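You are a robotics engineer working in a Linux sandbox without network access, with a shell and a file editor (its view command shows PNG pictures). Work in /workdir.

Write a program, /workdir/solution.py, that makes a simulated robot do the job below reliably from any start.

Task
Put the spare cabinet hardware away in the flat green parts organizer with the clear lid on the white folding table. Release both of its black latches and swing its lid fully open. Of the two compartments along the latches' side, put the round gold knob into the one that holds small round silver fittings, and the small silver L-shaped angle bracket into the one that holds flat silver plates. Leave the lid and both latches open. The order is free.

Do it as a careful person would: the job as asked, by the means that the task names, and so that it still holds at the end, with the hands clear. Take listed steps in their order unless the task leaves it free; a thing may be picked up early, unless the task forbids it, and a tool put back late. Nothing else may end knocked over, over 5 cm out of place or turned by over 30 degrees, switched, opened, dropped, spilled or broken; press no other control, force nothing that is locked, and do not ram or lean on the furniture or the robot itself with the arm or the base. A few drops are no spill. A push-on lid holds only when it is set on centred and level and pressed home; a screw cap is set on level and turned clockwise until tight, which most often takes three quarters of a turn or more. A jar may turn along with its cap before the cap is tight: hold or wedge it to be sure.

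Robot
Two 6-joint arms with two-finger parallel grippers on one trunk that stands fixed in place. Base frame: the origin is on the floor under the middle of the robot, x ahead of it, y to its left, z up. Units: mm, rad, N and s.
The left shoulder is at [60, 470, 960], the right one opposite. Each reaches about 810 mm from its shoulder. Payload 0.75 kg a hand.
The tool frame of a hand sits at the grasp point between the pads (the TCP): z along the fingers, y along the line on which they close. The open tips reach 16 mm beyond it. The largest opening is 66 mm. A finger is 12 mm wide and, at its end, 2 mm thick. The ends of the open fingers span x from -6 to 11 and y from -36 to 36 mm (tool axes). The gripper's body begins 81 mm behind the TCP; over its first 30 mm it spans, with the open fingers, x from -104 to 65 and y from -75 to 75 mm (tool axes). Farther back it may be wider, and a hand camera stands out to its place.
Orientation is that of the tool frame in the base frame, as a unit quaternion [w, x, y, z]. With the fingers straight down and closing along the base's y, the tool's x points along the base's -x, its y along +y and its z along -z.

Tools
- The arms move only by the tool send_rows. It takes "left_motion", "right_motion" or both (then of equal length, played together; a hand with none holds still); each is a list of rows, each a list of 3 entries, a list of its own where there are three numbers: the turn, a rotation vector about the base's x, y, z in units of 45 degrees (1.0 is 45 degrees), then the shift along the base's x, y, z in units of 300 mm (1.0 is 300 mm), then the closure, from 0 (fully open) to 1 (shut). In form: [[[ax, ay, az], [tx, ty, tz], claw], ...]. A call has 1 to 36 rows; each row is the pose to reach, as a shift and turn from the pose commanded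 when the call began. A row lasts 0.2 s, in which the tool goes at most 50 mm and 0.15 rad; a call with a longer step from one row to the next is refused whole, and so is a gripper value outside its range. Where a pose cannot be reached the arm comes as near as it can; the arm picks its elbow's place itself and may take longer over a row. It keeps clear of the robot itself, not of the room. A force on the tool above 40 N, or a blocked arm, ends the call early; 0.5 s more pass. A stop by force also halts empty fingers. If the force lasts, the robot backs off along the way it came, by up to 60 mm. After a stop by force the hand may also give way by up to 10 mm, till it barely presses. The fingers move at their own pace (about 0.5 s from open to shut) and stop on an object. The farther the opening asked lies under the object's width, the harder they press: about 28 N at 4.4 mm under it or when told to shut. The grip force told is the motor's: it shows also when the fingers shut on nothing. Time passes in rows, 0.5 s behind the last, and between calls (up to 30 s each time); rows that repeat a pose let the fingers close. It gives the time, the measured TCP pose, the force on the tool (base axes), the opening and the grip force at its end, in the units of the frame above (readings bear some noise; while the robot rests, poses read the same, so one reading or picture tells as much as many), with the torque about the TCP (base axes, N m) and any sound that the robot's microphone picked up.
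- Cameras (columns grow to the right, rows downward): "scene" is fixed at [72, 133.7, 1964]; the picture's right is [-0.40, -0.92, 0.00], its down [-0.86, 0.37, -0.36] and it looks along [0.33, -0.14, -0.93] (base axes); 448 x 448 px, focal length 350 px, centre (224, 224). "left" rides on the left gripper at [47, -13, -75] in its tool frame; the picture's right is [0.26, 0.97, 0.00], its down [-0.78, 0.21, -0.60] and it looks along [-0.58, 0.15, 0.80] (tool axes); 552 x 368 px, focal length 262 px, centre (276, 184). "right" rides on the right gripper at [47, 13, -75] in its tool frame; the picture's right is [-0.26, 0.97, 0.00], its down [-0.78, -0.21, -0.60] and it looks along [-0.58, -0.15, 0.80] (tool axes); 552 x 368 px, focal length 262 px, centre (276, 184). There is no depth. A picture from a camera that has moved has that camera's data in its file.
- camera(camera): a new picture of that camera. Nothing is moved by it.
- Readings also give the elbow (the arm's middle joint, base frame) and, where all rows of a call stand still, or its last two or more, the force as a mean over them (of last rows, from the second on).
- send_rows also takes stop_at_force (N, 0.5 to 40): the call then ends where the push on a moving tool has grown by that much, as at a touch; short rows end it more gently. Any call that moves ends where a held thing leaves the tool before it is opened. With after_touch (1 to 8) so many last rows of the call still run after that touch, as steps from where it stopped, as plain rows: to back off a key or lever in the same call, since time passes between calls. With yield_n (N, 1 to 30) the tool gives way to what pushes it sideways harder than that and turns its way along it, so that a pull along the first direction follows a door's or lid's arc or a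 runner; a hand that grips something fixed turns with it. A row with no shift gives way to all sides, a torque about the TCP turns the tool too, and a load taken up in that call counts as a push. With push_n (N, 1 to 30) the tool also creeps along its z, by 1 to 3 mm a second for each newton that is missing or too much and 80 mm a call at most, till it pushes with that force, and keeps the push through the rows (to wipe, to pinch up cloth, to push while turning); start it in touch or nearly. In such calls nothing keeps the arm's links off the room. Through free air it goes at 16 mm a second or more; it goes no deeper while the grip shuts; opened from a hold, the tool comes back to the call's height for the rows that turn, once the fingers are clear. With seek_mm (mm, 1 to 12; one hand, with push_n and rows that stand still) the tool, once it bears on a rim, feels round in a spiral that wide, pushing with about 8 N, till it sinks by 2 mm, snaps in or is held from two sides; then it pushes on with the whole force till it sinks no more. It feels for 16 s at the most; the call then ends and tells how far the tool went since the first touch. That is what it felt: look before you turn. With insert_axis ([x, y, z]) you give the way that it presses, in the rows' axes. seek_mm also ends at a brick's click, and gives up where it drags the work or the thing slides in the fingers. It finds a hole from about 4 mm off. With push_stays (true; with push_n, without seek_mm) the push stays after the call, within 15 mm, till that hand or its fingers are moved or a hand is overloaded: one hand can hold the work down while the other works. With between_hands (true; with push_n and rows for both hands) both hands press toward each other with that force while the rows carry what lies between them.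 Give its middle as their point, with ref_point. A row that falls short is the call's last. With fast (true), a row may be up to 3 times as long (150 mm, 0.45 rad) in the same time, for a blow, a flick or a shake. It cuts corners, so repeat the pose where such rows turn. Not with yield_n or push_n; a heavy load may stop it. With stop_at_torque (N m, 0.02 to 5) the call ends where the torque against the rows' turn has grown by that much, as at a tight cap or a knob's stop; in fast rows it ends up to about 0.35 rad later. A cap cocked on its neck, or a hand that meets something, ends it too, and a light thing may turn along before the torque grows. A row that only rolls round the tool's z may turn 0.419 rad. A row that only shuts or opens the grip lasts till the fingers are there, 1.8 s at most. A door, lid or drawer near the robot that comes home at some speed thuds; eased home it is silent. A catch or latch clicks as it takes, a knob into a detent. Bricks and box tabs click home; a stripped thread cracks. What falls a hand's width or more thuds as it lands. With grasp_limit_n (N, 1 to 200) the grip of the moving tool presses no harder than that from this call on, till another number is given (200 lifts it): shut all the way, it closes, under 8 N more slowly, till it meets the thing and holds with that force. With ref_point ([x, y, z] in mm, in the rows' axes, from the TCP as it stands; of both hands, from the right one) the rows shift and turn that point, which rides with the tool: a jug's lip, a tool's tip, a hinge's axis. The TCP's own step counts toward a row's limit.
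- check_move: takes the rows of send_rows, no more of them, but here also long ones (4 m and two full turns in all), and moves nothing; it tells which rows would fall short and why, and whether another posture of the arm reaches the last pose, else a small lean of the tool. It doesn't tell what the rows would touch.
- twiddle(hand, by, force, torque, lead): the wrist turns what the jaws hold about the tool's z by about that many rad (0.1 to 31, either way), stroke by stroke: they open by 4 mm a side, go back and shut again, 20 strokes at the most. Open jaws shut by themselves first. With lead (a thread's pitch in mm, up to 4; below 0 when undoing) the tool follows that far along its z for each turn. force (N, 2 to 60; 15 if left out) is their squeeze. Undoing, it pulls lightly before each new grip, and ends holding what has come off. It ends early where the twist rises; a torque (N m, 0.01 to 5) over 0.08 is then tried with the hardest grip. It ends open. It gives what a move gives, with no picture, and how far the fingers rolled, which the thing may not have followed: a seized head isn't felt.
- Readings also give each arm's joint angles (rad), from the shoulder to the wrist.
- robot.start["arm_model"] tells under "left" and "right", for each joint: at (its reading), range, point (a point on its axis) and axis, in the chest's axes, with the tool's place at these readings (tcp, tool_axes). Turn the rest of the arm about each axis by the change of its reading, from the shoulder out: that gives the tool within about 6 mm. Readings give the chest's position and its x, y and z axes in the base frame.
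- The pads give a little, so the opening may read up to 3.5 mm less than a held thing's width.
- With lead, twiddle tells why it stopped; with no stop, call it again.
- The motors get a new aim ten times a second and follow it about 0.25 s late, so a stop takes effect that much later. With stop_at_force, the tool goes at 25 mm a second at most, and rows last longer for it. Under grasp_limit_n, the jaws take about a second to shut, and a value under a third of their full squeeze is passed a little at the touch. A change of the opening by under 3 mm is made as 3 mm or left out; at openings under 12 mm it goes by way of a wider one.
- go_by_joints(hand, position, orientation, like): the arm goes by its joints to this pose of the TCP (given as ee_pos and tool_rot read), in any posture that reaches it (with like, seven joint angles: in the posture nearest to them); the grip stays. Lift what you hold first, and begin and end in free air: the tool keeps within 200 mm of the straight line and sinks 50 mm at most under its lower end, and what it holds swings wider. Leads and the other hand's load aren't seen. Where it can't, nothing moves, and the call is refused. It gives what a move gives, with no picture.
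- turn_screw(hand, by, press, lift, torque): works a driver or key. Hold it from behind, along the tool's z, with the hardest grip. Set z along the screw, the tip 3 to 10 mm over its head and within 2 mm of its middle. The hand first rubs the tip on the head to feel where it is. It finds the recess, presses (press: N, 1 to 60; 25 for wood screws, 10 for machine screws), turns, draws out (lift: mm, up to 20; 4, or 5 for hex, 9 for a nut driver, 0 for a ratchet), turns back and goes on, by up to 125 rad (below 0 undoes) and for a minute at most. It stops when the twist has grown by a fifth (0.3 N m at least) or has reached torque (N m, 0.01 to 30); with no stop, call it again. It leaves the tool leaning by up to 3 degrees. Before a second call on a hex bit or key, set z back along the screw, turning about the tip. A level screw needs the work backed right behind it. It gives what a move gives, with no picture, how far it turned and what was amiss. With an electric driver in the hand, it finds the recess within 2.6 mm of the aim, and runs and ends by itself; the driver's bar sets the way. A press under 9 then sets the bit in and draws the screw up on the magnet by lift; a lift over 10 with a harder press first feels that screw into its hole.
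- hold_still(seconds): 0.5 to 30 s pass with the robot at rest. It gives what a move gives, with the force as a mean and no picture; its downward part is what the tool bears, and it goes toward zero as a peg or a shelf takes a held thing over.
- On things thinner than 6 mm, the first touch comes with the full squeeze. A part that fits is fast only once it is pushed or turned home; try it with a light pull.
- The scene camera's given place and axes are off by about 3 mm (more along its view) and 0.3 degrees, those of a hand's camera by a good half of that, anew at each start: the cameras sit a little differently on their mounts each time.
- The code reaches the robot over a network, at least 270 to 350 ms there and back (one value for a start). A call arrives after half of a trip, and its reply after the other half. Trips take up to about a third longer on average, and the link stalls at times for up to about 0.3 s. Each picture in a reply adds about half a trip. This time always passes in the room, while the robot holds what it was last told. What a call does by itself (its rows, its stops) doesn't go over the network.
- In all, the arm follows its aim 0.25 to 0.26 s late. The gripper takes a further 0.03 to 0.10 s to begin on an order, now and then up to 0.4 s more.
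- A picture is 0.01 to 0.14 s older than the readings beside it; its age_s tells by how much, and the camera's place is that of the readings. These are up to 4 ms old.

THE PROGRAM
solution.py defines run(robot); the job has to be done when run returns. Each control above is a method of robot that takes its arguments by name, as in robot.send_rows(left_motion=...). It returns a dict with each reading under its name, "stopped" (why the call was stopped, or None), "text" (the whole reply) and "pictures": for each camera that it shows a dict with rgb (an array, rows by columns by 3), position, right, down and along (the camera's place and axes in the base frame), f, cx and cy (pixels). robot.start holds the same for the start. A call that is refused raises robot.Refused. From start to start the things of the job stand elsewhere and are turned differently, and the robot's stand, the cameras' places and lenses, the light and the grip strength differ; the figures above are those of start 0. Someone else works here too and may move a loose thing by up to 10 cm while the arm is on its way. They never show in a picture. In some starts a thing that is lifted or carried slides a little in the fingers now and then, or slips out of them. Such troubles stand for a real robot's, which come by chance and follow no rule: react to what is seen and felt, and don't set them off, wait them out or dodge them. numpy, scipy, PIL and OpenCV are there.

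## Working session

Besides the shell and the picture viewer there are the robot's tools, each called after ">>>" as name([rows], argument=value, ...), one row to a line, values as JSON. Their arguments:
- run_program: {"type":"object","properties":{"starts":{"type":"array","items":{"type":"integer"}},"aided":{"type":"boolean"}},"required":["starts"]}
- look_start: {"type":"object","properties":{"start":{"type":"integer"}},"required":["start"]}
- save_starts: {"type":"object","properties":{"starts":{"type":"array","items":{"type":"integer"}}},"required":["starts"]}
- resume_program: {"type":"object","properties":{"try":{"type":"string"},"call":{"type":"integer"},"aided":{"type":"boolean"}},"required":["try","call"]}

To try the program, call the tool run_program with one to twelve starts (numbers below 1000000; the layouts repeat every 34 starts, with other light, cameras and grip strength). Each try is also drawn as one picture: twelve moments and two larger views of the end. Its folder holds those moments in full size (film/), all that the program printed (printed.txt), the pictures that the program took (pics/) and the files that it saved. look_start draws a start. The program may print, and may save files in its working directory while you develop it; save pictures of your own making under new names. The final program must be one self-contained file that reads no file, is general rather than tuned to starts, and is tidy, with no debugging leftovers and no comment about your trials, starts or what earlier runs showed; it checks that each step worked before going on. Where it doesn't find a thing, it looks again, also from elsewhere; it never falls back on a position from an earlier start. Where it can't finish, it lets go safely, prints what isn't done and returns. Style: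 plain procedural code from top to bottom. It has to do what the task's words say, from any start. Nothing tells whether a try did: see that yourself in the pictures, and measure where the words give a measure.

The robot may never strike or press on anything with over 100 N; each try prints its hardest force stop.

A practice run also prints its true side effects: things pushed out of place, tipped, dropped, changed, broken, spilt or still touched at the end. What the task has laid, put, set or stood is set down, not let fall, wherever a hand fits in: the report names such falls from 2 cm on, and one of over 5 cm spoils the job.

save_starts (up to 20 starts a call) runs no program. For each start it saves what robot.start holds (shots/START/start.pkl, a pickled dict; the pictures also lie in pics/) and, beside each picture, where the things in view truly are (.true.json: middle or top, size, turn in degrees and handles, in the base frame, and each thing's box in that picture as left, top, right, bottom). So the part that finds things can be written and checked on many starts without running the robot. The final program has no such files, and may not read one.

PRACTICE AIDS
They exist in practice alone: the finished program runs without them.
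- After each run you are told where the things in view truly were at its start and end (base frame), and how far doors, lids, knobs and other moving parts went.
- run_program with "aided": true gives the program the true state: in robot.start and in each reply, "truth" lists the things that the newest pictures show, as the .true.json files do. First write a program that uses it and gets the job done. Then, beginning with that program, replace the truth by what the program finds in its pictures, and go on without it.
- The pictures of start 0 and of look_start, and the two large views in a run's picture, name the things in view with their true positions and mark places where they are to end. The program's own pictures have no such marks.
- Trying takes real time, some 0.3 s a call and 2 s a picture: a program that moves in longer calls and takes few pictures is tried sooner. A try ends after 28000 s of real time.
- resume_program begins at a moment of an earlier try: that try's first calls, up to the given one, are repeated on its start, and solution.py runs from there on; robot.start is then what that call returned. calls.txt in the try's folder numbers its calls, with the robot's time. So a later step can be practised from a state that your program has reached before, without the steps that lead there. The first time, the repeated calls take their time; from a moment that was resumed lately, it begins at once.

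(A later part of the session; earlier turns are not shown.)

```bash
cd /workdir; cat src/1_core.py src/2_see.py
```

```text
"""Open the parts organizer and put the knob and the angle bracket away in it.

Lengths are in mm. The organizer's frame has its origin on the floor under the
middle of the shut lid, u pointing out of the latches' side, and v = Z x u.
"""
from contextlib import suppress
from types import SimpleNamespace

import cv2
import numpy as np
from scipy.sparse.csgraph import dijkstra
from scipy.spatial.transform import Rotation

X, Y, Z = np.eye(3)
HANDS = ("left", "right")
OTHER = {"left": "right", "right": "left"}
TABLE = 880.0
now = SimpleNamespace()


class Trouble(Exception):
    """A step could not be done."""


# ---------------------------------------------------------------- geometry

def unit(v):
    v = np.asarray(v, float)
    return v / np.linalg.norm(v, axis=-1, keepdims=True)


def norm(v):
    return np.linalg.norm(v, axis=-1)


def turn(axis, angle):
    """Rotation matrices about unit axes; both arguments broadcast."""
    vec = np.asarray(axis, float) * np.asarray(angle, float)[..., None]
    return Rotation.from_rotvec(vec.reshape(-1, 3)).as_matrix().reshape(vec.shape + (3,))


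def rotvec(R):
    return Rotation.from_matrix(R.reshape(-1, 3, 3)).as_rotvec().reshape(R.shape[:-1])


def apply(R, v):
    return np.einsum("...ij,...j->...i", R, v)


def inverse(R):
    return np.swapaxes(R, -1, -2)


def grid(*values):
    """Every combination of the values, as one flat array for each argument."""
    return [g.ravel() for g in np.meshgrid(*values, indexing="ij")]


def attitudes(most, step, rolls):
    """Tool orientations that lean up to `most` degrees from straight down."""
    found = []
    for tilt in np.radians(np.arange(0, most + 1, step)):
        count = max(1, int(2 * np.pi * np.sin(tilt) / np.radians(step)))
        heading, roll = grid(np.arange(count) * 2 * np.pi / count, np.arange(rolls) * 2 * np.pi / rolls)
        found.append(turn(apply(turn(Z, heading), X), tilt) @ turn(Z, roll) @ turn(Y, np.pi))
    return np.concatenate(found)


def tool_axes(heading, tilt):
    """Tool orientations whose fingers close along a level heading and lean about it."""
    way = apply(turn(Z, heading), X)
    return turn(way, tilt) @ np.stack([np.cross(way, -Z), way, 0 * way - Z], -1)


def tilt_of(R):
    return np.degrees(np.arccos(np.clip(-R[..., 2, 2], -1, 1)))


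def box(origin, axes, low, high, rounding=0):
    low, high = np.array(low, float), np.array(high, float)
    return origin + axes @ (low + high) / 2, axes, (high - low) / 2, rounding


def grown(boxes, margin):
    return [(centre, axes, half + margin, rounding + margin) for centre, axes, half, rounding in boxes]


def box_gap(points, boxes):
    """Signed distance from the points to the nearest box."""
    gap = np.full(points.shape[:-1], 1e3)
    for centre, axes, half, rounding in boxes:
        out = np.abs((points - centre) @ axes) - half + rounding
        gap = np.minimum(gap, norm(np.maximum(out, 0)) + np.minimum(out.max(-1), 0) - rounding)
    return gap


# ---------------------------------------------------------------- the arms

SHOULDER = {"left": np.array([60.0, 470, 960]), "right": np.array([60.0, -470, 960])}
JOINT_SIGN = {"left": np.array([-1, 1, 1, -1, 1, -1]), "right": np.ones(6)}
JOINT_LOW = np.array([-2.9, -1.7, 0.42, -2.9, 0.2, -2.95])
JOINT_HIGH = np.array([2.9, 1.17, 2.9, 2.9, 2.15, 2.95])
JOINT_SLACK = np.array([0.1, 0.03, 0.17, 0.1, 0.06, 0.1])
PARKED = {"left": np.array([0.5, -0.5, 1.6, 0, 1.9, 0]), "right": np.array([-0.5, -0.5, 1.6, 0, 1.9, 0])}
UPPER_ARM, CRANK, FOREARM, HAND = np.hypot(300, 60), np.arctan2(60, 300), 300.0, 200.0
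# A joint comes to rest SAG beyond its command, less PLAY in the way it last moved.
SAG = np.array([2, 13, 9, -4, -2, 3]) * 1e-3
PLAY = np.array([4, 18, 15, 4, 8, 6]) * 1e-3
# Spheres (x, y, z, radius) that fill one shut finger, and the rest of the hand.
FINGER = np.array([
    [2.5, 1, 11, 4], [-1, 3, 1, 5], [6, 3, 1, 5], [-3, 5, -10, 6.5], [8, 5, -10, 6.5],
    [-5, 7.5, -20, 8], [11, 7.5, -20, 8], [-6, 10, -33, 11], [14, 10, -33, 11],
    [-6, 12.5, -48, 13], [17, 12.5, -48, 13], [-1, 13, -68, 13], [13, 13, -68, 13]])
PALM = np.array(
    [[x, y, -89, 13] for x in (-9, 22) for y in range(-64, 65, 16)]
    + [[x, y, -122, 24] for x in (-88, -66, -42) for y in (-6, 6)]
    + [[-4, -12, -118, 28], [-4, 12, -118, 28], [35, 0, -100, 20], [48, 13, -76, 20],
       [0, 0, -155, 36], [0, 0, -180, 36], [0, 0, -205, 38]], float)
FINGERS = 2 * len(FINGER)
TIP = np.array([2.5, 0, 15])


def forward(hand, q):
    """Tool position, tool orientation and elbow, as the motors tell them."""
    q = np.asarray(q, float)
    waist = turn(Z, q[..., 0])
    elbow = SHOULDER[hand] + UPPER_ARM * (waist @ turn(Y, q[..., 1] + CRANK))[..., 2]
    fore = waist @ turn(Y, q[..., 1] + q[..., 2] - np.pi / 2)
    R = fore @ turn(X, q[..., 3]) @ turn(Y, q[..., 4]) @ turn(X, q[..., 5]) @ turn(Y, np.pi / 2)
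    return elbow + FOREARM * fore[..., 0] + HAND * R[..., 2], R, elbow


def true_pose(hand, q):
    """Tool pose corrected by what the hand's camera has shown of the arm's error."""
    p, R, _ = forward(hand, q + now.bias[hand])
    return p + now.offset[hand], R


def solve(hand, p, R, slack=0.0):
    """Joint angles that put the tool at true poses; NaN where there are none.

    Plans keep away from the joints' ends, so that there is slack for corrections.
    """
    w = p - now.offset[hand] - HAND * R[..., 2] - SHOULDER[hand]
    cosine = (norm(w) ** 2 - UPPER_ARM ** 2 - FOREARM ** 2) / (2 * UPPER_ARM * FOREARM)
    bend = np.arccos(np.clip(cosine, -1, 1))
    waist = np.arctan2(w[..., 1], w[..., 0])
    lift = (np.arctan2(norm(w[..., :2]), w[..., 2])
            - np.arctan2(FOREARM * np.sin(bend), UPPER_ARM + FOREARM * np.cos(bend)))
    M = inverse(turn(Z, waist) @ turn(Y, lift + bend - np.pi / 2)) @ R @ turn(Y, -np.pi / 2)
    q = np.stack([waist, lift - CRANK, bend + CRANK, np.arctan2(M[..., 1, 0], -M[..., 2, 0]),
                  np.arccos(np.clip(M[..., 0, 0], -1, 1)), np.arctan2(M[..., 0, 1], M[..., 0, 2])], -1)
    q -= now.bias[hand]
    return np.where(within_limits(q, slack)[..., None], q, np.nan)


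def within_limits(q, slack=0.0):
    return np.all((q > JOINT_LOW - slack * JOINT_SLACK) & (q < JOINT_HIGH + slack * JOINT_SLACK), -1)


def continuous(q):
    """Whether paths of joint angles (..., step, joint) are complete and have no jumps."""
    return np.all(np.abs(np.diff(q, axis=-2)) < 0.9, (-1, -2))


def joints(hand):
    return np.delete(np.array(now.reading[hand + "_joint angles"]), 2) * JOINT_SIGN[hand]


def pose(hand):
    return true_pose(hand, joints(hand))


def width(hand):
    return now.reading[hand + "_width"]


def hand_spheres(hand, opening):
    finger = FINGER + [0, opening / 2, 0, 0]
    palm = PALM * [1, 1 if hand == "right" else -1, 1, 1]
    load = [[0, 0, 14, 24]] if now.loaded[hand] else np.zeros((0, 4))
    return np.concatenate([finger, finger * [1, -1, 1, 1], palm, load])


def body(hand, q, opening):
    """Centres and radii of spheres that fill the hand and the arm."""
    p, R = true_pose(hand, q)
    elbow, wrist = forward(hand, q)[2][..., None, :], (p - HAND * R[..., 2])[..., None, :]
    own, along = hand_spheres(hand, opening), np.linspace(0, 1, 8)[1:, None]
    centres = [p[..., None, :] + own[:, :3] @ inverse(R), wrist + along * (elbow - wrist),
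               elbow + along[:5] * (SHOULDER[hand] - elbow)]
    return np.concatenate(centres, -2), np.concatenate([own[:, 3], np.full(12, 36.0)])


def room_gap(hand, q, opening, boxes, first=0):
    """Clearance between boxes and the arm, from its sphere number `first` on."""
    centres, radii = body(hand, q, opening)
    return (box_gap(centres[..., first:, :], boxes) - radii[first:]).min(-1)


def arm_gap(hand, q, opening, other):
    """Clearance between the arm and the spheres of the other one."""
    centres, radii = body(hand, q, opening)
    square = (centres ** 2).sum(-1)[..., None] + (other[0] ** 2).sum(-1) - 2 * centres @ other[0].T
    return (np.sqrt(np.maximum(square, 0)) - radii[:, None] - other[1]).min((-1, -2))


def other_arm(hand):
    return body(OTHER[hand], joints(OTHER[hand]), width(OTHER[hand]))


# ---------------------------------------------------------------- moving

def send(hand, path, claw=None, **options):
    """Command the joint angles of `path`, in as many rows as they need."""
    claw = now.claw[hand] if claw is None else claw
    now.claw[hand] = claw
    steps, last = [], now.aim[hand]
    for q in path:
        p, R, _ = forward(hand, np.linspace(last, q, 9))
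        size = max(norm(np.diff(p, axis=0)).max() / 46, norm(rotvec(R[1:] @ inverse(R[:-1]))).max() / 0.14)
        steps += list(np.linspace(last, q, int(8 * size) + 2)[1:])
        last = q
    for i in range(0, len(steps), 36):
        p0, R0, _ = forward(hand, now.aim[hand])
        p, R, _ = forward(hand, steps[i:i + 36])
        rows = [[(a / (np.pi / 4)).tolist(), (b / 300).tolist(), float(claw)]
                for a, b in zip(rotvec(R @ R0.T), p - p0)]
        now.reading = now.robot.send_rows(**{hand + "_motion": rows}, **options)
        now.aim[hand] = steps[i:i + 36][-1]
        if now.reading["stopped"]:
            now.aim[hand], now.adrift[hand] = joints(hand) - SAG, True
            if "left the tool" in now.reading["stopped"]:
                now.loaded[hand] = None
            return False
    return True


def nudge(hand, shift=0 * Z, spin=0 * Z, rows=1, claw=None, **options):
    """Shift and turn the command, wherever a push has left it, and move the fingers along with it."""
    count = max(rows, int(max(norm(shift) / 40, norm(spin) / 0.12)) + 1)
    claws = np.linspace(now.claw[hand], now.claw[hand] if claw is None else claw, count + 1)
    motion = [[(k / count * spin / (np.pi / 4)).tolist(), (k / count * shift / 300).tolist(), float(claws[k])]
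              for k in range(1, count + 1)]
    now.reading = now.robot.send_rows(**{hand + "_motion": motion}, **options)
    now.claw[hand], now.adrift[hand] = claws[-1], True
    return not now.reading["stopped"]


def grip(hand, opening, **options):
    """Move the fingers alone."""
    send(hand, [now.aim[hand]] * 3, 1 - opening / 66, **options)


def pressing(force):
    """Options that keep the tool pushing down."""
    return dict(push_n=force, push_stays=True, insert_axis=[0, 0, -1])


def follow(hand, path, claw=None, **options):
    """Move through those joint angles of a path that exist, leading each joint by its play."""
    last = joints(hand)
    lead, led = now.aim[hand] - last, []
    for q in path[np.isfinite(path[:, 0])]:
        moves = np.abs(q - last) > 0.002
        lead = np.where(moves, np.sign(q - last) * PLAY - SAG, lead)
        last = np.where(moves, q, last)
        led.append(q + lead)
    return send(hand, led, claw, **options)


def settle(hand, q, tolerance=1.5):
    """Take out what is left between the joints and their goal."""
    for _ in range(2):
        if norm(forward(hand, q)[0] - forward(hand, joints(hand))[0]) < tolerance:
            break
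        error, lead = q - joints(hand), now.aim[hand] - joints(hand) + SAG
        taut = np.sign(error) * lead > 0.4 * PLAY
        step = np.where(taut, error, error + np.sign(error) * 0.8 * PLAY - lead)
        send(hand, [now.aim[hand] + np.where(np.abs(error) < 0.0015, 0, step)])


def anchor(hand):
    """In free air, make the command known again after a stop or a push has shifted it."""
    if now.adrift[hand]:
        q = np.clip(joints(hand) - SAG, JOINT_LOW, JOINT_HIGH)
        p, R, _ = forward(hand, q)
        now.reading = now.robot.go_by_joints(
            hand=hand, position=p.tolist(), orientation=np.roll(Rotation.from_matrix(R).as_quat(), 1).tolist(),
            like=np.insert(q * JOINT_SIGN[hand], 2, 0).tolist())
        now.aim[hand], now.adrift[hand] = q, False


def straight(hand, p, R=None, step=25.0):
    """Joint angles along a straight line from where the tool is, as far as they exist."""
    p0, R0 = pose(hand)
    vec = np.zeros(3) if R is None else rotvec(R @ R0.T)
    count = int(max(norm(p - p0) / step, norm(vec) / 0.1)) + 1
    share = np.linspace(0, 1, count + 1)[1:]
    path = solve(hand, p0 + share[:, None] * (p - p0), turn(vec, share) @ R0, 1)
    return path[np.isfinite(path[:, 0])]


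def path_gap(hand, a, b, opening, boxes, count):
    """Least clearance on straight moves of the joints from a to b."""
    q = np.moveaxis(np.linspace(*np.broadcast_arrays(a, b), count), 0, -2)
    return np.minimum(room_gap(hand, q, opening, boxes), arm_gap(hand, q, opening, other_arm(hand)) - 15).min(-1)


def path_cost(hand, a, b):
    q = np.moveaxis(np.linspace(*np.broadcast_arrays(a, b), 6), 0, -2)
    p, R = true_pose(hand, q)
    risk = bool(now.loaded[hand]) * (np.maximum(p[..., 2] - 1020, 0) / 40 + np.maximum(now.edge - p[..., 0], 0) / 10)
    return (norm(np.diff(p, axis=-2)) * (1 + risk[..., 1:])).sum(-1) + 120 * norm(b - a)


def shortest_way(hand, nodes, neighbours, opening, boxes):
    """The cheapest clear way from the first of some postures to the second over the others, or None."""
    need = np.minimum(path_gap(hand, nodes, nodes, opening, boxes, 1) - 4, 22)
    apart = norm((nodes[:, None] - nodes) * [3, 3, 2, 1, 1, 0.5])
    near = np.argsort(np.argsort(apart)) <= neighbours
    near[:2] = True
    i, j = np.nonzero(np.triu(near | near.T, 1))
    cost, clear = np.zeros(near.shape), np.zeros(near.shape, bool)
    cost[i, j] = path_cost(hand, nodes[i], nodes[j]) + 20 + 15 * (44 - need[i] - need[j])
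    while True:
        following, way = dijkstra(cost, False, 1, True)[1], [0]
        if following[0] < 0:
            return None
        while way[-1] != 1:
            way.append(following[way[-1]])
        legs = np.sort([way[:-1], way[1:]], 0)
        for a, b in legs.T[~clear[tuple(legs)]]:
            gap = path_gap(hand, nodes[a], nodes[b], opening, boxes, int(12 * apart[a, b]) + 4)
            clear[a, b] = gap > min(need[a], need[b])
            cost[a, b] *= clear[a, b]
        if clear[tuple(legs)].all():
            return nodes[way]


def route(hand, goal, opening, boxes):
    """Joint angles of a short way to the goal that keeps clear of the boxes and the other arm."""
    if not np.isfinite(goal).all():
        raise Trouble(f"the {hand} arm can't reach its goal")
    ends, random = np.array([joints(hand), goal]), np.random.default_rng(0)
    for count, spread, least in ((0, 0, 26), (250, 0.9, 26), (350, 1.8, 26), (500, 2.5, 26), (500, 1.5, 16), (700, 3, 16)):
        via = ends[0] + np.clip(random.uniform(-0.3, 1.3, (4 * count + 1, 1)), 0, 1) * (ends[1] - ends[0])
        via += random.normal(size=via.shape) * random.uniform(0, spread, (len(via), 1)) * [.3, .4, .4, .3, .4, .3]
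        via = np.vstack([PARKED[hand], via[within_limits(via)]])
        via = via[path_gap(hand, via, via, opening, boxes, 1) > least][:count]
        way = shortest_way(hand, np.vstack([ends, via]), 8, opening, boxes)
        if way is not None:
            return shortest_way(hand, np.vstack([ends, way[1:-1]]), len(way), opening, boxes)
< truncated lines 354-387 >
...* 2 - along ** 2 < (radii + 10) ** 2) & (along > 0), -1)
    view.clear = cv2.resize(clear.astype(np.float32), view.size.tolist())
    on_table = clear & np.all(np.abs(on_level(view, pixels, TABLE)[..., :2] - [480, 0]) < [200, 500], -1)
    colours = sample(logs, pixels[on_table if on_table.sum() > 200 else clear])
    level, unclipped = np.percentile(colours.mean(-1), 85), colours[colours.max(-1) < np.log(270)]
    white = np.median(unclipped[unclipped.mean(-1) >= min(level - 0.17, np.percentile(unclipped.mean(-1), 95))], 0)
    logs -= white - white.mean() + level
    logs[picture["rgb"].min(-1) > 249] = 0
    view.light, view.warm = logs.mean(-1), logs[..., 0] - logs[..., 2]
    view.green = logs[..., 1] - (logs[..., 0] + logs[..., 2]) / 2
    return view


def look(camera):
    return view_of(camera, now.robot.camera(camera=camera)["pictures"][camera])


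def project(view, points):
    local = (points - view.eye) @ view.axes
    return view.centre + view.f * local[..., :2] / np.maximum(local[..., 2:], 1)


def rays(view, pixels):
    flat = (np.asarray(pixels, float) - view.centre) / view.f
    return unit(np.concatenate([flat, np.ones_like(flat[..., :1])], -1) @ view.axes.T)


def on_level(view, pixels, z):
    ray = rays(view, pixels)
    return view.eye + ray * (z - view.eye[2]) / np.minimum(ray[..., 2:], -1e-3)


def sample(image, pixels):
    flat = np.clip(pixels.reshape(-1, 2), -5, 5000).astype(np.float32)
    padded = np.resize(flat, (len(flat) // 1000 + 1, 1000, 2))
    values = cv2.remap(image, padded, None, cv2.INTER_LINEAR, borderMode=cv2.BORDER_REPLICATE)
    return values.reshape((-1,) + image.shape[2:])[:len(flat)].reshape(pixels.shape[:-1] + image.shape[2:])


def in_sight(view, points):
    """Whether points are in the picture and not behind an arm."""
    pixels = project(view, points)
    return np.all((pixels > 2) & (pixels < view.size - 3), -1) & (sample(view.clear, pixels) > 0.5)


def ray_depths(view, pixels, boxes):
    """How far the pixels' rays go to each of the boxes; inf where they miss."""
    ray, depths = rays(view, pixels), []
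    for centre, axes, half, _ in boxes:
        ends = (np.array([-half, half])[:, None] - (view.eye - centre) @ axes) / (ray @ axes + 1e-12)
        near, far = ends.min(0).max(-1), ends.max(0).min(-1)
        depths.append(np.where((near < far) & (far > 0), near, np.inf))
    return np.stack(depths, -1)


# ---------------------------------------------------------------- finding things by colour and shape

# For light, green and warm: the tint rises from nothing to full, stays, and falls off again.
TINTS = {
    "case": [(-1.1, -0.8, -0.3, -0.15), (0.008, 0.025, 0.09, 0.14), (-0.14, -0.08, 0.06, 0.12)],
    "cup": [(-9, -8, -0.5, -0.3), (0.05, 0.1, 0.3, 0.4), (-0.25, -0.15, 0.15, 0.25)],
    "brown": [(-1.6, -1.2, -0.2, 0), (-0.16, -0.12, -0.035, -0.015), (0.1, 0.2, 0.5, 0.6)],
    "black": [(-9, -8, -0.8, -0.55), (-0.15, -0.08, 0.05, 0.1), (-0.3, -0.2, 0.1, 0.2)],
    "gold": [(-9, -8, 8, 9), (0.05, 0.1, 0.3, 0.4), (0.15, 0.4, 8, 9)],
    "steel": [(-1.2, -0.8, 8, 9), (-0.06, -0.03, 0.015, 0.03), (-0.3, -0.2, -0.06, -0.025)],
    "white": [(-0.45, -0.3, 8, 9), (-0.04, -0.025, 0.02, 0.03), (-0.07, -0.04, 0.08, 0.14)]}


def tint(view, name):
    """How much each pixel looks like the named colour, from 0 to 1."""
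    channels = view.light, cv2.GaussianBlur(view.green, (0, 0), 0.9), cv2.GaussianBlur(view.warm, (0, 0), 0.9)
    return np.prod([np.interp(c, steps, [0, 1, 1, 0]) for c, steps in zip(channels, TINTS[name])], 0).astype(np.float32)


def block(low, high):
    return np.stack(grid(*zip(low, high)), -1).astype(float)


def drum(axis, middle, radius, half):
    """Corner points of a cylinder along a coordinate axis (0, 1 or 2)."""
    angle, end = grid(np.arange(12) * np.pi / 6, [-half, half])
    return np.roll(np.stack([end, radius * np.cos(angle), radius * np.sin(angle)], -1), axis, -1) + middle


def placed(points, spot):
    """Points of a thing that stands at spot (x, y, z, yaw)."""
    return points @ turn(Z, spot[3]).T + spot[:3]


def match(view, layers, shape, spot):
    """Area in square mm that speaks for the shape at the spot, less the area that speaks against it."""
    parts = [project(view, placed(points, spot)) for _, _, points in shape]
    low = np.maximum(np.floor(np.concatenate(parts).min(0)), 0).astype(int)
    high = np.minimum(np.ceil(np.concatenate(parts).max(0)) + 1, view.size).astype(int)
    if np.any(high <= low):
        return 0.0
    labels = np.zeros((high - low)[::-1], np.uint8)
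    for k, pixels in enumerate(parts):
        cv2.fillConvexPoly(labels, cv2.convexHull(np.int32(8 * (pixels - low))), k + 1, shift=3)
    total = np.take_along_axis(layers[:, low[1]:high[1], low[0]:high[0]], labels[None], 0).sum()
    return total * (norm(placed(shape[-1][2], spot).mean(0) - view.eye) / view.f) ** 2


def locate(views, shape, allowed, turns=12, peaks=5, level=TABLE, scatter=0):
    """Best spot for a shape, and its match.

    A shape lists convex parts (tint, weight, corners), painted in this order. The first one
    is a halo in which the thing's main tint counts against it. The search starts
    at the tint's peaks, scattered round them for a thin shape.
    """
    name, extent = shape[0][0], np.ptp(shape[0][2][:, :2], axis=0).min()
    spots, fields = [], []
    starts = np.random.default_rng(0).uniform(-scatter, scatter, (turns, 2))
    for view in views:
        tints = {part[0]: tint(view, part[0]) for part in shape}
        layers = [weight * (tints[part] - (0.35 if weight > 0 else 0)) for part, weight, _ in shape]
        fields.append(np.stack([0 * view.clear] + layers) * view.clear)
        x, y = np.meshgrid(np.arange(200, 720, 4.0), np.arange(-720, 720, 4.0))
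        points = np.stack([x, y, 0 * x + level + shape[-1][2][:, 2].mean()], -1)
        seen = sample(tints[name], project(view, points)) * in_sight(view, points) * allowed(points)
        heat = cv2.GaussianBlur(seen, (0, 0), extent / 24) - 0.7 * cv2.GaussianBlur(seen, (0, 0), extent / 8)
        for _ in range(peaks):
            here = points.reshape(-1, 3)[heat.argmax()]
            spots += [[*(here[:2] + starts[k]), level, 2 * np.pi * k / turns] for k in range(turns)]
            heat[norm(points - here) < extent / 2] = -1

    def value(spot):
        if not allowed(spot[:3]):
            return -1e6
        return sum(match(view, layers, shape, spot) for view, layers in zip(views, fields))

    found = [(value(spot), spot) for spot in np.array(spots)]
    for keep, scale in ((48, 1), (16, 0.5), (8, 0.25), (4, 0.1), (2, 0.04)):
        found = sorted(found, key=lambda pair: -pair[0])[:keep]
        steps = scale * np.diag([extent / 7, extent / 7, 0, 0.3])[[0, 1, 3]]
        for step in np.tile(np.vstack([steps, -steps]), (3, 1)):
            found = [max(pair, (value(pair[1] + step), pair[1] + step), key=lambda pair: pair[0]) for pair in found]
    return max(found, key=lambda pair: pair[0])[::-1]


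ORGANIZER = [("case", -0.7, block([-185, -145, 0], [185, 145, 95])), ("case", 1, block([-158, -118, 0], [158, 118, 95]))]
DRIVER = [("brown", -0.3, block([-75, -50, 185], [75, 50, 197])), ("black", 0.5, block([-50, -37, 0], [60, 37, 40])),
          ("brown", 0.5, block([-42, -30, 45], [52, 30, 56])), ("brown", 0, block([-25, -17, 56], [30, 17, 165])),
          ("black", 1, drum(0, [-56, 0, 191], 29, 8)), ("brown", -1, drum(0, [50, 0, 191], 28, 14)),
          ("brown", 1, drum(0, [-6, 0, 191], 31, 41))]
CUP = [("cup", -0.5, block([-70, -70, 0], [70, 70, 110])),
       ("cup", 1, np.concatenate([block([-42, -42, 0], [42, 42, 0]), block([-52, -52, 110], [52, 52, 110])]))]
KNOB = [("gold", -1, drum(2, [0, 0, 14], 32, 14)), ("gold", -0.2, drum(2, [0, 0, 14], 20, 14)),
        ("gold", 1, drum(2, [0, 0, 3], 10, 3)), ("gold", 1, drum(2, [0, 0, 21], 15, 5))]
BRACKET = [("steel", -0.7, block([-32, -27, 0], [32, 27, 40])), ("steel", 1, block([-20, -15, 0], [20, 15, 2])),
           ("black", 4, drum(2, [10, -7, 2], 2.2, 0)), ("black", 4, drum(2, [10, 7, 2], 2.2, 0)),
           ("steel", 1, block([-20, -15, 0], [-18, 15, 40]))]
TIPPED = [("steel", -0.7, block([-33, -31, 0], [31, 33, 30])),
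          ("steel", 0.3, block([-21, -20, 0], [-17, 20, 30])), ("steel", 0.3, block([-20, -21, 0], [20, -17, 30])),
          ("steel", 4, block([-20, -20.5, 28], [20, -17.5, 30])), ("steel", 4, block([-20.5, -20, 28], [-17.5, 20, 30]))]


# ---------------------------------------------------------------- fitting the organizer to edges

BLACK, TAB, CASE, RIDGE = range(4)


def box_edges(shape, spacing, inset=0.0):
    """Points along the edges of a box, and the edges' directions."""
    centre, axes, half, _ = shape
    points, ways = [], []
    for k in range(2 if inset else 3):
        reach = half[k] - max(inset, min(1.5, half[k]))
        along, a, b = grid(np.linspace(-reach, reach, int(2 * reach / spacing) + 1), [-1, 1], [-1, 1])
        local = np.roll(np.stack([along, a * half[(k + 1) % 3], b * half[(k + 2) % 3]], -1), k, -1)
        points.append(centre + local @ axes.T)
        ways.append(np.tile(axes[:, k], (len(along), 1)))
    return np.concatenate(points), np.concatenate(ways)


def outline(view, parts, ridges=()):
    """Visible points on the outlines of (kind, box) parts and on ridge lines, with outward image normals."""
    found = [box_edges(shape, 7, 28) if kind == CASE else box_edges(shape, 3) for kind, shape in parts]
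    found += [(np.linspace(a, b, 36), np.tile(unit(b - a), (36, 1))) for a, b in ridges]
    kinds = np.array([kind for kind, _ in parts] + [RIDGE] * len(ridges))
    kind = np.repeat(kinds, [len(points) for points, _ in found])
    points, ways = (np.concatenate(part) for part in zip(*found))
    pixels = project(view, points)
    normal = unit(project(view, points + ways) - pixels + 1e-9)[:, ::-1] * [1, -1]
    boxes = [shape for _, shape in parts]
    seen = []
    for sign in (-1, 1):
        depths = ray_depths(view, pixels + 0.5 * sign * normal, boxes)
        seen.append(np.where(np.isfinite(depths.min(-1)), kinds[depths.argmin(-1)], -1))
    inner, outer = seen[0] == kind, seen[1] == kind
    keep = ((inner != outer) | (kind == RIDGE)) & in_sight(view, points)
    keep &= ray_depths(view, pixels, boxes).min(-1) > norm(points - view.eye) - 3
    normal[outer] *= -1
    return SimpleNamespace(points=points[keep], normal=normal[keep], kind=kind[keep])


def contrast(view, marks, pixels, blur):
    """How well the picture shows each mark's edge at pixels (..., mark, 2); about 1 for a clear one."""
    channels = {BLACK: -view.light / 0.35, TAB: view.green / 0.035, CASE: view.green / 0.025,
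                RIDGE: (view.light + 3 * view.green) / 0.12}
    value = np.zeros(pixels.shape[:-1], np.float32)
    for kind in np.unique(marks.kind):
        image, mine = cv2.GaussianBlur(channels[kind], (0, 0), blur), marks.kind == kind
        here, step = pixels[..., mine, :], (0.6 + 1.3 * blur) * marks.normal[mine]
        if kind == RIDGE:
            step = step + 2 * view.f / norm(marks.points[mine] - view.eye)[:, None] * marks.normal[mine]
        inner, outer = sample(image, here - step), sample(image, here + step)
        edge = sample(image, here) - np.maximum(inner, outer) if kind == RIDGE else inner - outer
        if kind == BLACK:
            # Before a dark background, a faint step either way counts.
            edge = np.where(np.minimum(inner, outer) > 2.15, np.maximum(edge, np.minimum(2.3 * np.abs(edge), 0.8)), edge)
        value[..., mine] = edge
    return value


def support(view, marks, points, blur=1.0):
    """Mean edge support for the marks when they lie at points (..., mark, 3)."""
    pixels = project(view, points)
    inside = np.all((pixels > 0) & (pixels < view.size - 1), -1)
    return (np.clip(contrast(view, marks, pixels, blur), -0.3, 1) * inside).sum(-1) / max(len(marks.kind), 10)


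def moved(points, pivot, motion):
    """Points turned about the pivot by motion[:3] and shifted by motion[3:]; motions may be stacked."""
    R = Rotation.from_rotvec(motion[..., :3]).as_matrix()
    return (points - pivot) @ inverse(R) + (pivot + motion[..., None, 3:])


def displaced(view, pivot, motion):
    """The view from which the model looks as it would after the motion."""
    R = Rotation.from_rotvec(motion[:3]).as_matrix()
    other = SimpleNamespace(**vars(view))
    other.eye, other.axes = pivot + R.T @ (view.eye - pivot - motion[3:]), R.T @ view.axes
    return other


def refine(view, model, pivot, motions, shares):
    """Pull the model onto the nearest edges. Returns the motions' shares and their edge support."""
    for span in (6.0, 3.5, 2.0, 2.0):
        marks = outline(displaced(view, pivot, shares @ motions), *model)
        if len(marks.kind) < 12:
            return shares, 0.0
        steps = np.arange(-span, span + 0.1, 0.25)
        start = project(view, moved(marks.points, pivot, shares @ motions))
        profile = contrast(view, marks, start + steps[:, None, None] * marks.normal, 0.9)
        best = (profile * np.exp(-0.5 * (steps[:, None] / (1.5 * span)) ** 2)).argmax(0)
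        trust = np.clip(profile.max(0), 0, 1) ** 2 * (np.abs(steps[best]) < span - 0.1)
        goal = start + steps[best, None] * marks.normal
        for _ in range(5):
            trial = shares @ motions + np.vstack([np.zeros(6), 1e-3 * motions])
            miss = ((project(view, moved(marks.points, pivot, trial)) - goal) * marks.normal).sum(-1)
            slope = (miss[1:] - miss[0]) / 1e-3
            weight = 0.3 * trust / (1 + (miss[0] / (0.3 * span)) ** 2) ** 2
            shares = shares - np.linalg.solve((slope * weight) @ slope.T + np.eye(len(shares)),
                                              (slope * weight) @ miss[0] + shares)
    return shares, support(view, marks, moved(marks.points, pivot, shares @ motions))


def align(view, model, pivot, motions):
    """Shares of some likely motions about the pivot that lay the model on the picture's edges."""
    marks, count = outline(view, *model), len(motions)
    if len(marks.kind) < 12:
        return np.zeros(count), 0.0
    every = len(marks.kind) // 150 + 1
    marks = SimpleNamespace(**{name: value[::every] for name, value in vars(marks).items()})
    random = np.random.default_rng(0)
    tries = random.normal(size=(6000, count)) * random.uniform(0.4, 1.5, (6000, 1))
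    tries = tries @ motions @ np.linalg.pinv(motions)
    for blur, jitter in ((4.0, 0.25), (2.5, 0.12), (1.5, 0)):
        value = support(view, marks, moved(marks.points, pivot, tries @ motions), blur) - 0.002 * norm(tries) ** 2
        tries = tries[np.argsort(-value)[:60]]
        if jitter:
            tries = np.concatenate([tries, np.repeat(tries, 40, 0) + jitter * random.normal(size=(2400, count))])
    return max((refine(view, model, pivot, motions, tries[k]) for k in (0, 3, 12)), key=lambda fit: fit[1])
```

```bash
cd /workdir; sed -n 350,355p src/1_core.py; sed -n 1,36p src/2_see.py; cat src/3_plan.py src/4_act.py src/5_look.py
```

```text
        via = via[path_gap(hand, via, via, opening, boxes, 1) > least][:count]
        way = shortest_way(hand, np.vstack([ends, via]), 8, opening, boxes)
        if way is not None:
            return shortest_way(hand, np.vstack([ends, way[1:-1]]), len(way), opening, boxes)
    dump('route', hand=hand, goal=goal, opening=opening, boxes=boxes)
    raise Trouble(f"the {hand} arm has no clear way")


# ---------------------------------------------------------------- pictures

def mount(hand):
    """Place and axes of a hand's camera in its tool frame."""
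    picture = now.robot.start["pictures"][hand]
    p = np.array(now.robot.start[hand + "_ee_pos"])
    R = Rotation.from_quat(np.roll(now.robot.start[hand + "_tool_rot"], -1)).as_matrix()
    return R.T @ (picture["position"] - p), R.T @ camera_axes(picture)


def camera_axes(picture):
    return Rotation.from_matrix(np.column_stack([picture[k] for k in ("right", "down", "along")])).as_matrix()


def view_of(camera, picture):
    """A picture with its camera, the pixels that no arm covers, and its tints against the white table."""
    arms = {hand: body(hand, joints(hand), width(hand)) for hand in HANDS}
    if camera == "scene":
        eye, axes = np.array(picture["position"]), camera_axes(picture)
    else:
        (p, R), (place, axes) = pose(camera), mount(camera)
        eye, axes = p + R @ place, R @ axes
        arms[camera] = arms[camera][0][:FINGERS], arms[camera][1][:FINGERS] - 8
    logs = np.log(picture["rgb"].astype(np.float32) + 20)
    view = SimpleNamespace(eye=eye, axes=axes, f=picture["f"], size=np.array(logs.shape[1::-1]),
                           centre=np.array([picture["cx"], picture["cy"]]) - 0.5, close=camera != "scene")
    pixels = np.stack(np.meshgrid(*(np.arange(1.5, n, 4) for n in view.size)), -1)
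    centres, radii = (np.concatenate(part) for part in zip(*arms.values()))
    along = rays(view, pixels) @ (centres - eye).T
    clear = ~np.any((norm(centres - eye) ** 2 - along ** 2 < (radii + 10) ** 2) & (along > 0), -1)
    view.clear = cv2.resize(clear.astype(np.float32), view.size.tolist())
    on_table = clear & np.all(np.abs(on_level(view, pixels, TABLE)[..., :2] - [480, 0]) < [200, 500], -1)
    colours = sample(logs, pixels[on_table if on_table.sum() > 200 else clear])
    level, unclipped = np.percentile(colours.mean(-1), 85), colours[colours.max(-1) < np.log(270)]


# ---------------------------------------------------------------- the organizer and its neighbours

LID_TOP, RIM, FLOOR = 975.0, 951.2, 884.0
LID_HINGE, LATCH_HINGE = np.array([-161.0, 0, 954]), np.array([157.7, 0, 925])
LATCH_V, LATCH_LIP = 65.0, 144.5


def at(u, v, z):
    """Base coordinates of points given in the organizer's frame."""
    return now.origin + np.stack(np.broadcast_arrays(u, v, z), -1) @ now.axes.T


def lid_is_shut():
    return now.lid < 12


def lid_frame(angle):
    """Origin and axes that carry the shut lid's coordinates to where it is at this angle."""
    R = turn(-Y, np.radians(angle))
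    return at(*(LID_HINGE - R @ LID_HINGE)), now.axes @ R


def lid_boxes(angle):
    frame = lid_frame(angle)
    return [box(*frame, [-163, -120, 953], [156, 120, LID_TOP], 4), box(*frame, [153, -30, 959.7], [169.6, 30, 962.5])]


def case_boxes():
    return [box(now.origin, now.axes, [-166, -121, TABLE], [153, 121, RIM])]


def wall_boxes():
    """The open case's four outer walls and its two dividers."""
    sides = [([-166, -121], [-150, 121]), ([146, -121], [153, 121]), ([-166, -121], [153, -111]),
             ([-166, 111], [153, 121]), ([-6, -121], [3, 121]), ([-166, -3], [153, 3])]
    return [box(now.origin, now.axes, low + [TABLE], high + [RIM]) for low, high in sides]


def latch_frame(side, angle):
    """Origin and axes of a latch at this angle; shut, they are the organizer's own but for v."""
    R = turn(Y, np.radians(angle))
    return at(*(LATCH_HINGE - R @ LATCH_HINGE + side * LATCH_V * Y)), now.axes @ R


def latch_boxes(side, angle):
    frame = latch_frame(side, angle)
    return [box(*frame, [156, -19.8, 922], [160.3, 19.8, 978]), box(*frame, [LATCH_LIP, -19.8, 975], [160.3, 19.8, 978]),
            box(*frame, [160.3, -13.6, 972.8], [171.3, 13.6, 978])]


def organizer_model(latch):
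    """The parts and divider lines by which the organizer is known in pictures."""
    parts = [(BLACK, shape) for side in latch for shape in latch_boxes(side, latch[side])]
    parts += [(TAB, lid_boxes(now.lid)[1]),
              (CASE, box(now.origin, now.axes, [-155.4, -116.8, TABLE], [151.5, 116.8, RIM]))]
    return parts, [(at(-135, 0, 946), at(135, 0, 946)), (at(-1.7, -105, 946), at(-1.7, 105, 946))]


def frame_of(spot):
    return np.array([spot[0], spot[1], 0]), turn(Z, spot[3])


def neighbour_boxes(litter=0):
    """The table, with a layer of small things as thick as `litter`, and the tall things on it.

    The crowded back corners, behind the driver and the cup, are kept out of as a whole.
    """
    found = [box(np.zeros(3), np.eye(3), [now.edge - 10, -2000, TABLE - 200], [2000, 2000, TABLE + litter])]
    if now.driver is not None:
        frame = frame_of(now.driver)
        found += [box(*frame, [-67, -32, 1038], [92, 32, 1103], 24), box(*frame, [92, -6, 1064], [144, 6, 1078]),
                  box(*frame, [-54, -40, TABLE], [64, 40, 940]), box(*frame, [-32, -21, 925], [36, 21, 1060], 12),
                  box(frame[0], np.eye(3), [126, -400, TABLE], [500, -140, 1135], 20)]
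    if now.cup is not None:
        found += [box(*frame_of(now.cup), [-64, -64, TABLE], [64, 64, 992]),
                  box(frame_of(now.cup)[0], np.eye(3), [262, -5, TABLE], [560, 250, 1060], 20)]
    return found


def organizer_boxes():
    return case_boxes() + latch_boxes(-1, now.latch[-1]) + latch_boxes(1, now.latch[1]) + lid_boxes(now.lid)


def obstacles(level):
    """What is in the way of fingers that reach down to the table, the case's floor or the shut lid."""
    own = {TABLE: organizer_boxes(), FLOOR: wall_boxes() + organizer_boxes()[1:], LID_TOP: []}
    return own[level] + neighbour_boxes()[1:]


def all_boxes():
    """What a travelling arm keeps clear of; an open lid may have sunk back a little."""
    return neighbour_boxes() + organizer_boxes() + (lid_boxes(now.lid - 5) if now.lid > 80 else [])


def strain(q):
    """Cost of a posture: a nearly straight arm reads large false forces."""
    return 40 * np.maximum(0.85 - q[..., 2], 0)


def variety(misses, count):
    """Random costs, so that a step that has missed is planned differently the next time."""
    return 15 * misses * now.random.random(count)


def on_tip(point, R):
    """Tool position that puts the lowest corner of the shut fingertips at a point."""
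    sink = 4.5 * np.abs(R[..., 2, 0]) + 2 * np.abs(R[..., 2, 1])
    return point - apply(R, TIP) + sink[..., None] * Z


def plan_of(hand, cost, p, R, **more):
    """A plan whose tool poses are kept in the organizer's frame, so that they follow it."""
    return SimpleNamespace(hand=hand, cost=cost, p=(p - now.origin) @ now.axes, R=now.axes.T @ R, **more)


def path_of(plan, shift=0 * Z):
    return solve(plan.hand, at(*(plan.p + shift).T), now.axes @ plan.R, 1)


def supposing(question, **state):
    """The answer to a question about a state other than the present one."""
    kept = {name: getattr(now, name) for name in state}
    vars(now).update(state)
    try:
        return question()
    finally:
        vars(now).update(kept)


def first_that(cost, test, size=60, most=3000):
    """Index of the cheapest candidate that passes a test, which takes indices in batches."""
    order = np.argsort(cost)[:min(most, np.isfinite(cost).sum())]
    for i in range(0, len(order), size):
        passed = order[i:i + size][test(order[i:i + size])]
        if len(passed):
            return passed[0]
    return None


def best_of(plans):
    return min((plan for plan in plans if plan is not None), key=lambda plan: plan.cost, default=None)


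def travel(hand, goal, claw=None):
    """Take the arm through free air to joint angles, unless it loses its load on the way.

    Where it is stopped, it goes back, and then gives everything a wider berth.
    """
    loaded = now.loaded[hand]
    for berth in (0, 15, 30):
        anchor(hand)
        opening = width(hand) if claw is None else max(width(hand), 66 * (1 - claw))
        way = route(hand, goal, opening, grown(all_boxes(), berth))
        path = np.concatenate([way[:1]] + [np.linspace(a, b, 4)[1:] for a, b in zip(way, way[1:])])
        if follow(hand, path[1:], claw) or loaded is not now.loaded[hand]:
            return
        tell(hand, 'travel stopped')
        anchor(hand)
        follow(hand, path[max(np.argmin(norm(path - joints(hand))) - 1, 0)::-1][:2])
    raise Trouble(f"the {hand} arm is stopped on its way")


def reach(hand, p, R=None, claw=None, step=25.0, exact=False, **options):
    """Move the tool in a straight line."""
    path = straight(hand, p, R, step)
    if not len(path):
        return False
    arrived = follow(hand, path, claw, **options)
    if arrived and exact:
        settle(hand, path[-1])
    return arrived


def rise(hand, height):
    """Lift the tool off what it touches; after a push its command lies deep."""
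    level = pose(hand)[0][2] + height
    for _ in range(3):
        lack = level - pose(hand)[0][2]
        if lack <= 0.4 * height:
            break
        nudge(hand, (lack + 10) * Z)
    anchor(hand)


def plan_view(hand, target, distance, toward=-Z, between=False, extra=None):
    """Joint angles from which the hand's camera sees a point above its open fingers, or between them."""
    place, axes = mount(hand)
    ray = axes @ unit([0, 0.25 if between else -0.36, 1])
    R = attitudes(80, 10, 18)
    sight = apply(R, ray)
    q = solve(hand, target - distance * sight - apply(R, place), R)
    cost = np.degrees(np.arccos(np.clip(sight @ toward, -1, 1))) ** 2 / 40 + 12 * norm(q - joints(hand)) + strain(q)
    if extra is not None:
        cost = cost + extra(R)
    cost[np.isnan(cost)] = np.inf
    line = target - np.linspace(45, distance, 12)[:, None] * sight[:, None]
    k = first_that(cost, lambda i: (room_gap(hand, q[i], 66, all_boxes()) > 28)
                   & (arm_gap(hand, q[i], 66, other_arm(hand)) > 40) & (box_gap(line[i], all_boxes()).min(1) > 8))
    return None if k is None else q[k]


def park(hand):
    """Take the arm out of the scene camera's way."""
    if norm(joints(hand) - PARKED[hand]) > 0.15:
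        travel(hand, PARKED[hand])


def shift_organizer(x, y, yaw):
    now.origin, now.axes = now.origin + [x, y, 0], turn(Z, yaw) @ now.axes


def organizer_motions(pivot):
    return np.array([[0, 0, 0, *X], [0, 0, 0, *Y], [*Z, *np.cross(Z, pivot - now.origin)]])


def fit_from_above(view, doubt):
    """Edge support, origin and axes of the organizer in a scene picture; its pose is known to `doubt` mm."""
    spread, pivot = doubt * np.array([1, 1, 0.005]), at(0, 0, RIM)
    motions = np.vstack([spread[:, None] * organizer_motions(pivot), [0, 0, 0, *(4 * unit(pivot - view.eye))]])
    shares, quality = align(view, organizer_model(now.latch), pivot, motions)
    note('above', quality, shares)
    x, y, yaw = shares[:3] * spread
    return quality, now.origin + [x, y, 0], turn(Z, yaw) @ now.axes


def adopt(fits, least):
    """Take the best of some fits as the organizer's pose, if it is good enough."""
    quality, origin, axes = max(fits, key=lambda fit: fit[0])
    if quality > least:
        now.origin, now.axes = origin, axes
    return quality > least


def sight_from_above(view, doubt, least):
    """Correct the organizer's pose by a scene picture, searching wider while the fit is poor."""
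    fits = []
    for spread in (doubt, 20, 45):
        fits.append(fit_from_above(view, spread))
        if fits[-1][0] > 0.7:
            break
    return adopt(fits, least)


def sight(hand, doubt, latches=None):
    """Correct the arm's error, and the organizer's pose, by the hand's camera. Returns the view, or None.

    The model is tried with each of the given pairs of latch angles, and with an open latch brushed back.
    """
    picture = now.robot.camera(camera=hand)["pictures"][hand]
    (p, R), (shifted, turned) = pose(hand), true_pose(hand, joints(hand) + 1e-4 * np.eye(6))
    arm = np.array([.004, .004, .004, .012, .012, .012, 1.5, 1.5, 1.5])
    if not now.calibrated[hand]:
        arm = np.array([.01, .01, .01, .04, .04, .04, 6, 6, 4])
    spread = np.concatenate([arm, doubt * np.array([1, 1, 0.005])])
    motions = np.vstack([np.hstack([rotvec(turned @ R.T), shifted - p]) / -1e-4, -np.eye(6)[3:], organizer_motions(p)])
    view = view_of(hand, picture)
    brushed = [{**now.latch, side: now.latch[side] - back} for side in (-1, 1) for back in (15, 30) if now.latch[side] > 40]
    fits = []
    for guesses in (latches or [now.latch], brushed):
        if all(quality < 0.6 for _, quality in fits):
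            fits += [align(view, organizer_model(latch), p, spread[:, None] * motions) for latch in guesses]
    shares, quality = max(fits, key=lambda fit: fit[1])
    note('sight', hand, [f[1] for f in fits], shares)
    if quality < 0.54:
        return None
    change = shares * spread
    now.bias[hand], now.offset[hand] = now.bias[hand] + change[:6], now.offset[hand] + change[6:9]
    now.calibrated[hand] = True
    shift_organizer(*change[9:])
    return view_of(hand, picture)


def latch_angle(view, side, expected):
    """How far a latch is open, by its edges and by whether its hook still covers the shut lid."""
    hook = at(*grid(np.arange(146, 153.0), side * LATCH_V + np.arange(-15, 16.0), [LID_TOP + 2]))
    hook = hook[in_sight(view, hook)]
    if len(hook) < 30:
        return None
    angles, values = np.arange(60, -1, -5.0), []
    if lid_is_shut():
        lid_like = view.light + 5 * cv2.GaussianBlur(view.green, (0, 0), 1)
        lid = np.median(sample(lid_like, project(view, hook - 16 * now.axes[:, 0])))
        covered = np.mean(sample(lid_like, project(view, hook)) < lid - 0.38) > 0.55
        angles = angles[(angles <= 10) == covered]
    case = [(CASE, shape) for shape in case_boxes() + lid_boxes(now.lid)[:1]]
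    shifts = at(*grid(np.arange(-2, 2.1, 0.8), np.arange(-3, 3.1, 0.75), [0])) - now.origin
    for angle in angles:
        marks = outline(view, [(BLACK, shape) for shape in latch_boxes(side, angle)] + case)
        marks = SimpleNamespace(**{name: value[marks.kind == BLACK] for name, value in vars(marks).items()})
        values.append(support(view, marks, marks.points + shifts[:, None]).max() if len(marks.kind) > 8 else -1)
    note('angles', side, np.round(values, 2).tolist())
    return angles[np.argmax(values - 0.005 * np.abs(angles - expected))]


def off_organizer(points):
    return box_gap(points * [1, 1, 0] + [0, 0, 900], case_boxes()) > 5


def find_organizer(view):
    """Find the shut organizer anywhere in a scene picture."""
    spot, area = locate([view], ORGANIZER, lambda points: points[..., 0] > 0, 12, 1)
    fits = [supposing(lambda: fit_from_above(view, 10), origin=origin, axes=axes, lid=0)
            for origin, axes in (frame_of(spot), frame_of(spot + [0, 0, 0, np.pi]))]
    note('organizer', area, [f[0] for f in fits])
    return area > 15000 and adopt(fits, 0.5)


def track(doubt):
    """Find the organizer again from above, after it may have moved by `doubt` mm."""
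    for hand in HANDS:
        park(hand)
    for _ in range(2):
        view = look("scene")
        if sight_from_above(view, doubt, 0.48):
            return view
        if find_organizer(view):
            now.lid = now.lid if lid_angle(view, np.arange(3.0)) is None else 0
            return view
    raise Trouble("the organizer isn't found")


def survey(view, beside):
    """Find the table's near edge and the tall things on it."""
    x, y = np.meshgrid(np.arange(150, 450, 2.0), np.arange(-400, 400, 5.0))
    points = np.stack([x, y, 0 * x + TABLE], -1)
    seen = in_sight(view, points)
    white = (sample(tint(view, "white"), project(view, points)) * seen).sum(0) / (seen.sum(0) + 1)
    now.edge = x[0, np.argmax(white > 0.5 * np.median(white[-40:]))]
    spot, area = locate([view], DRIVER, off_organizer, 12, 3)
    now.driver = spot if area > 1000 else None
    spot, area = locate([view, beside], CUP, off_organizer, 3, 3)
    now.cup = spot if area > 2500 else None
```

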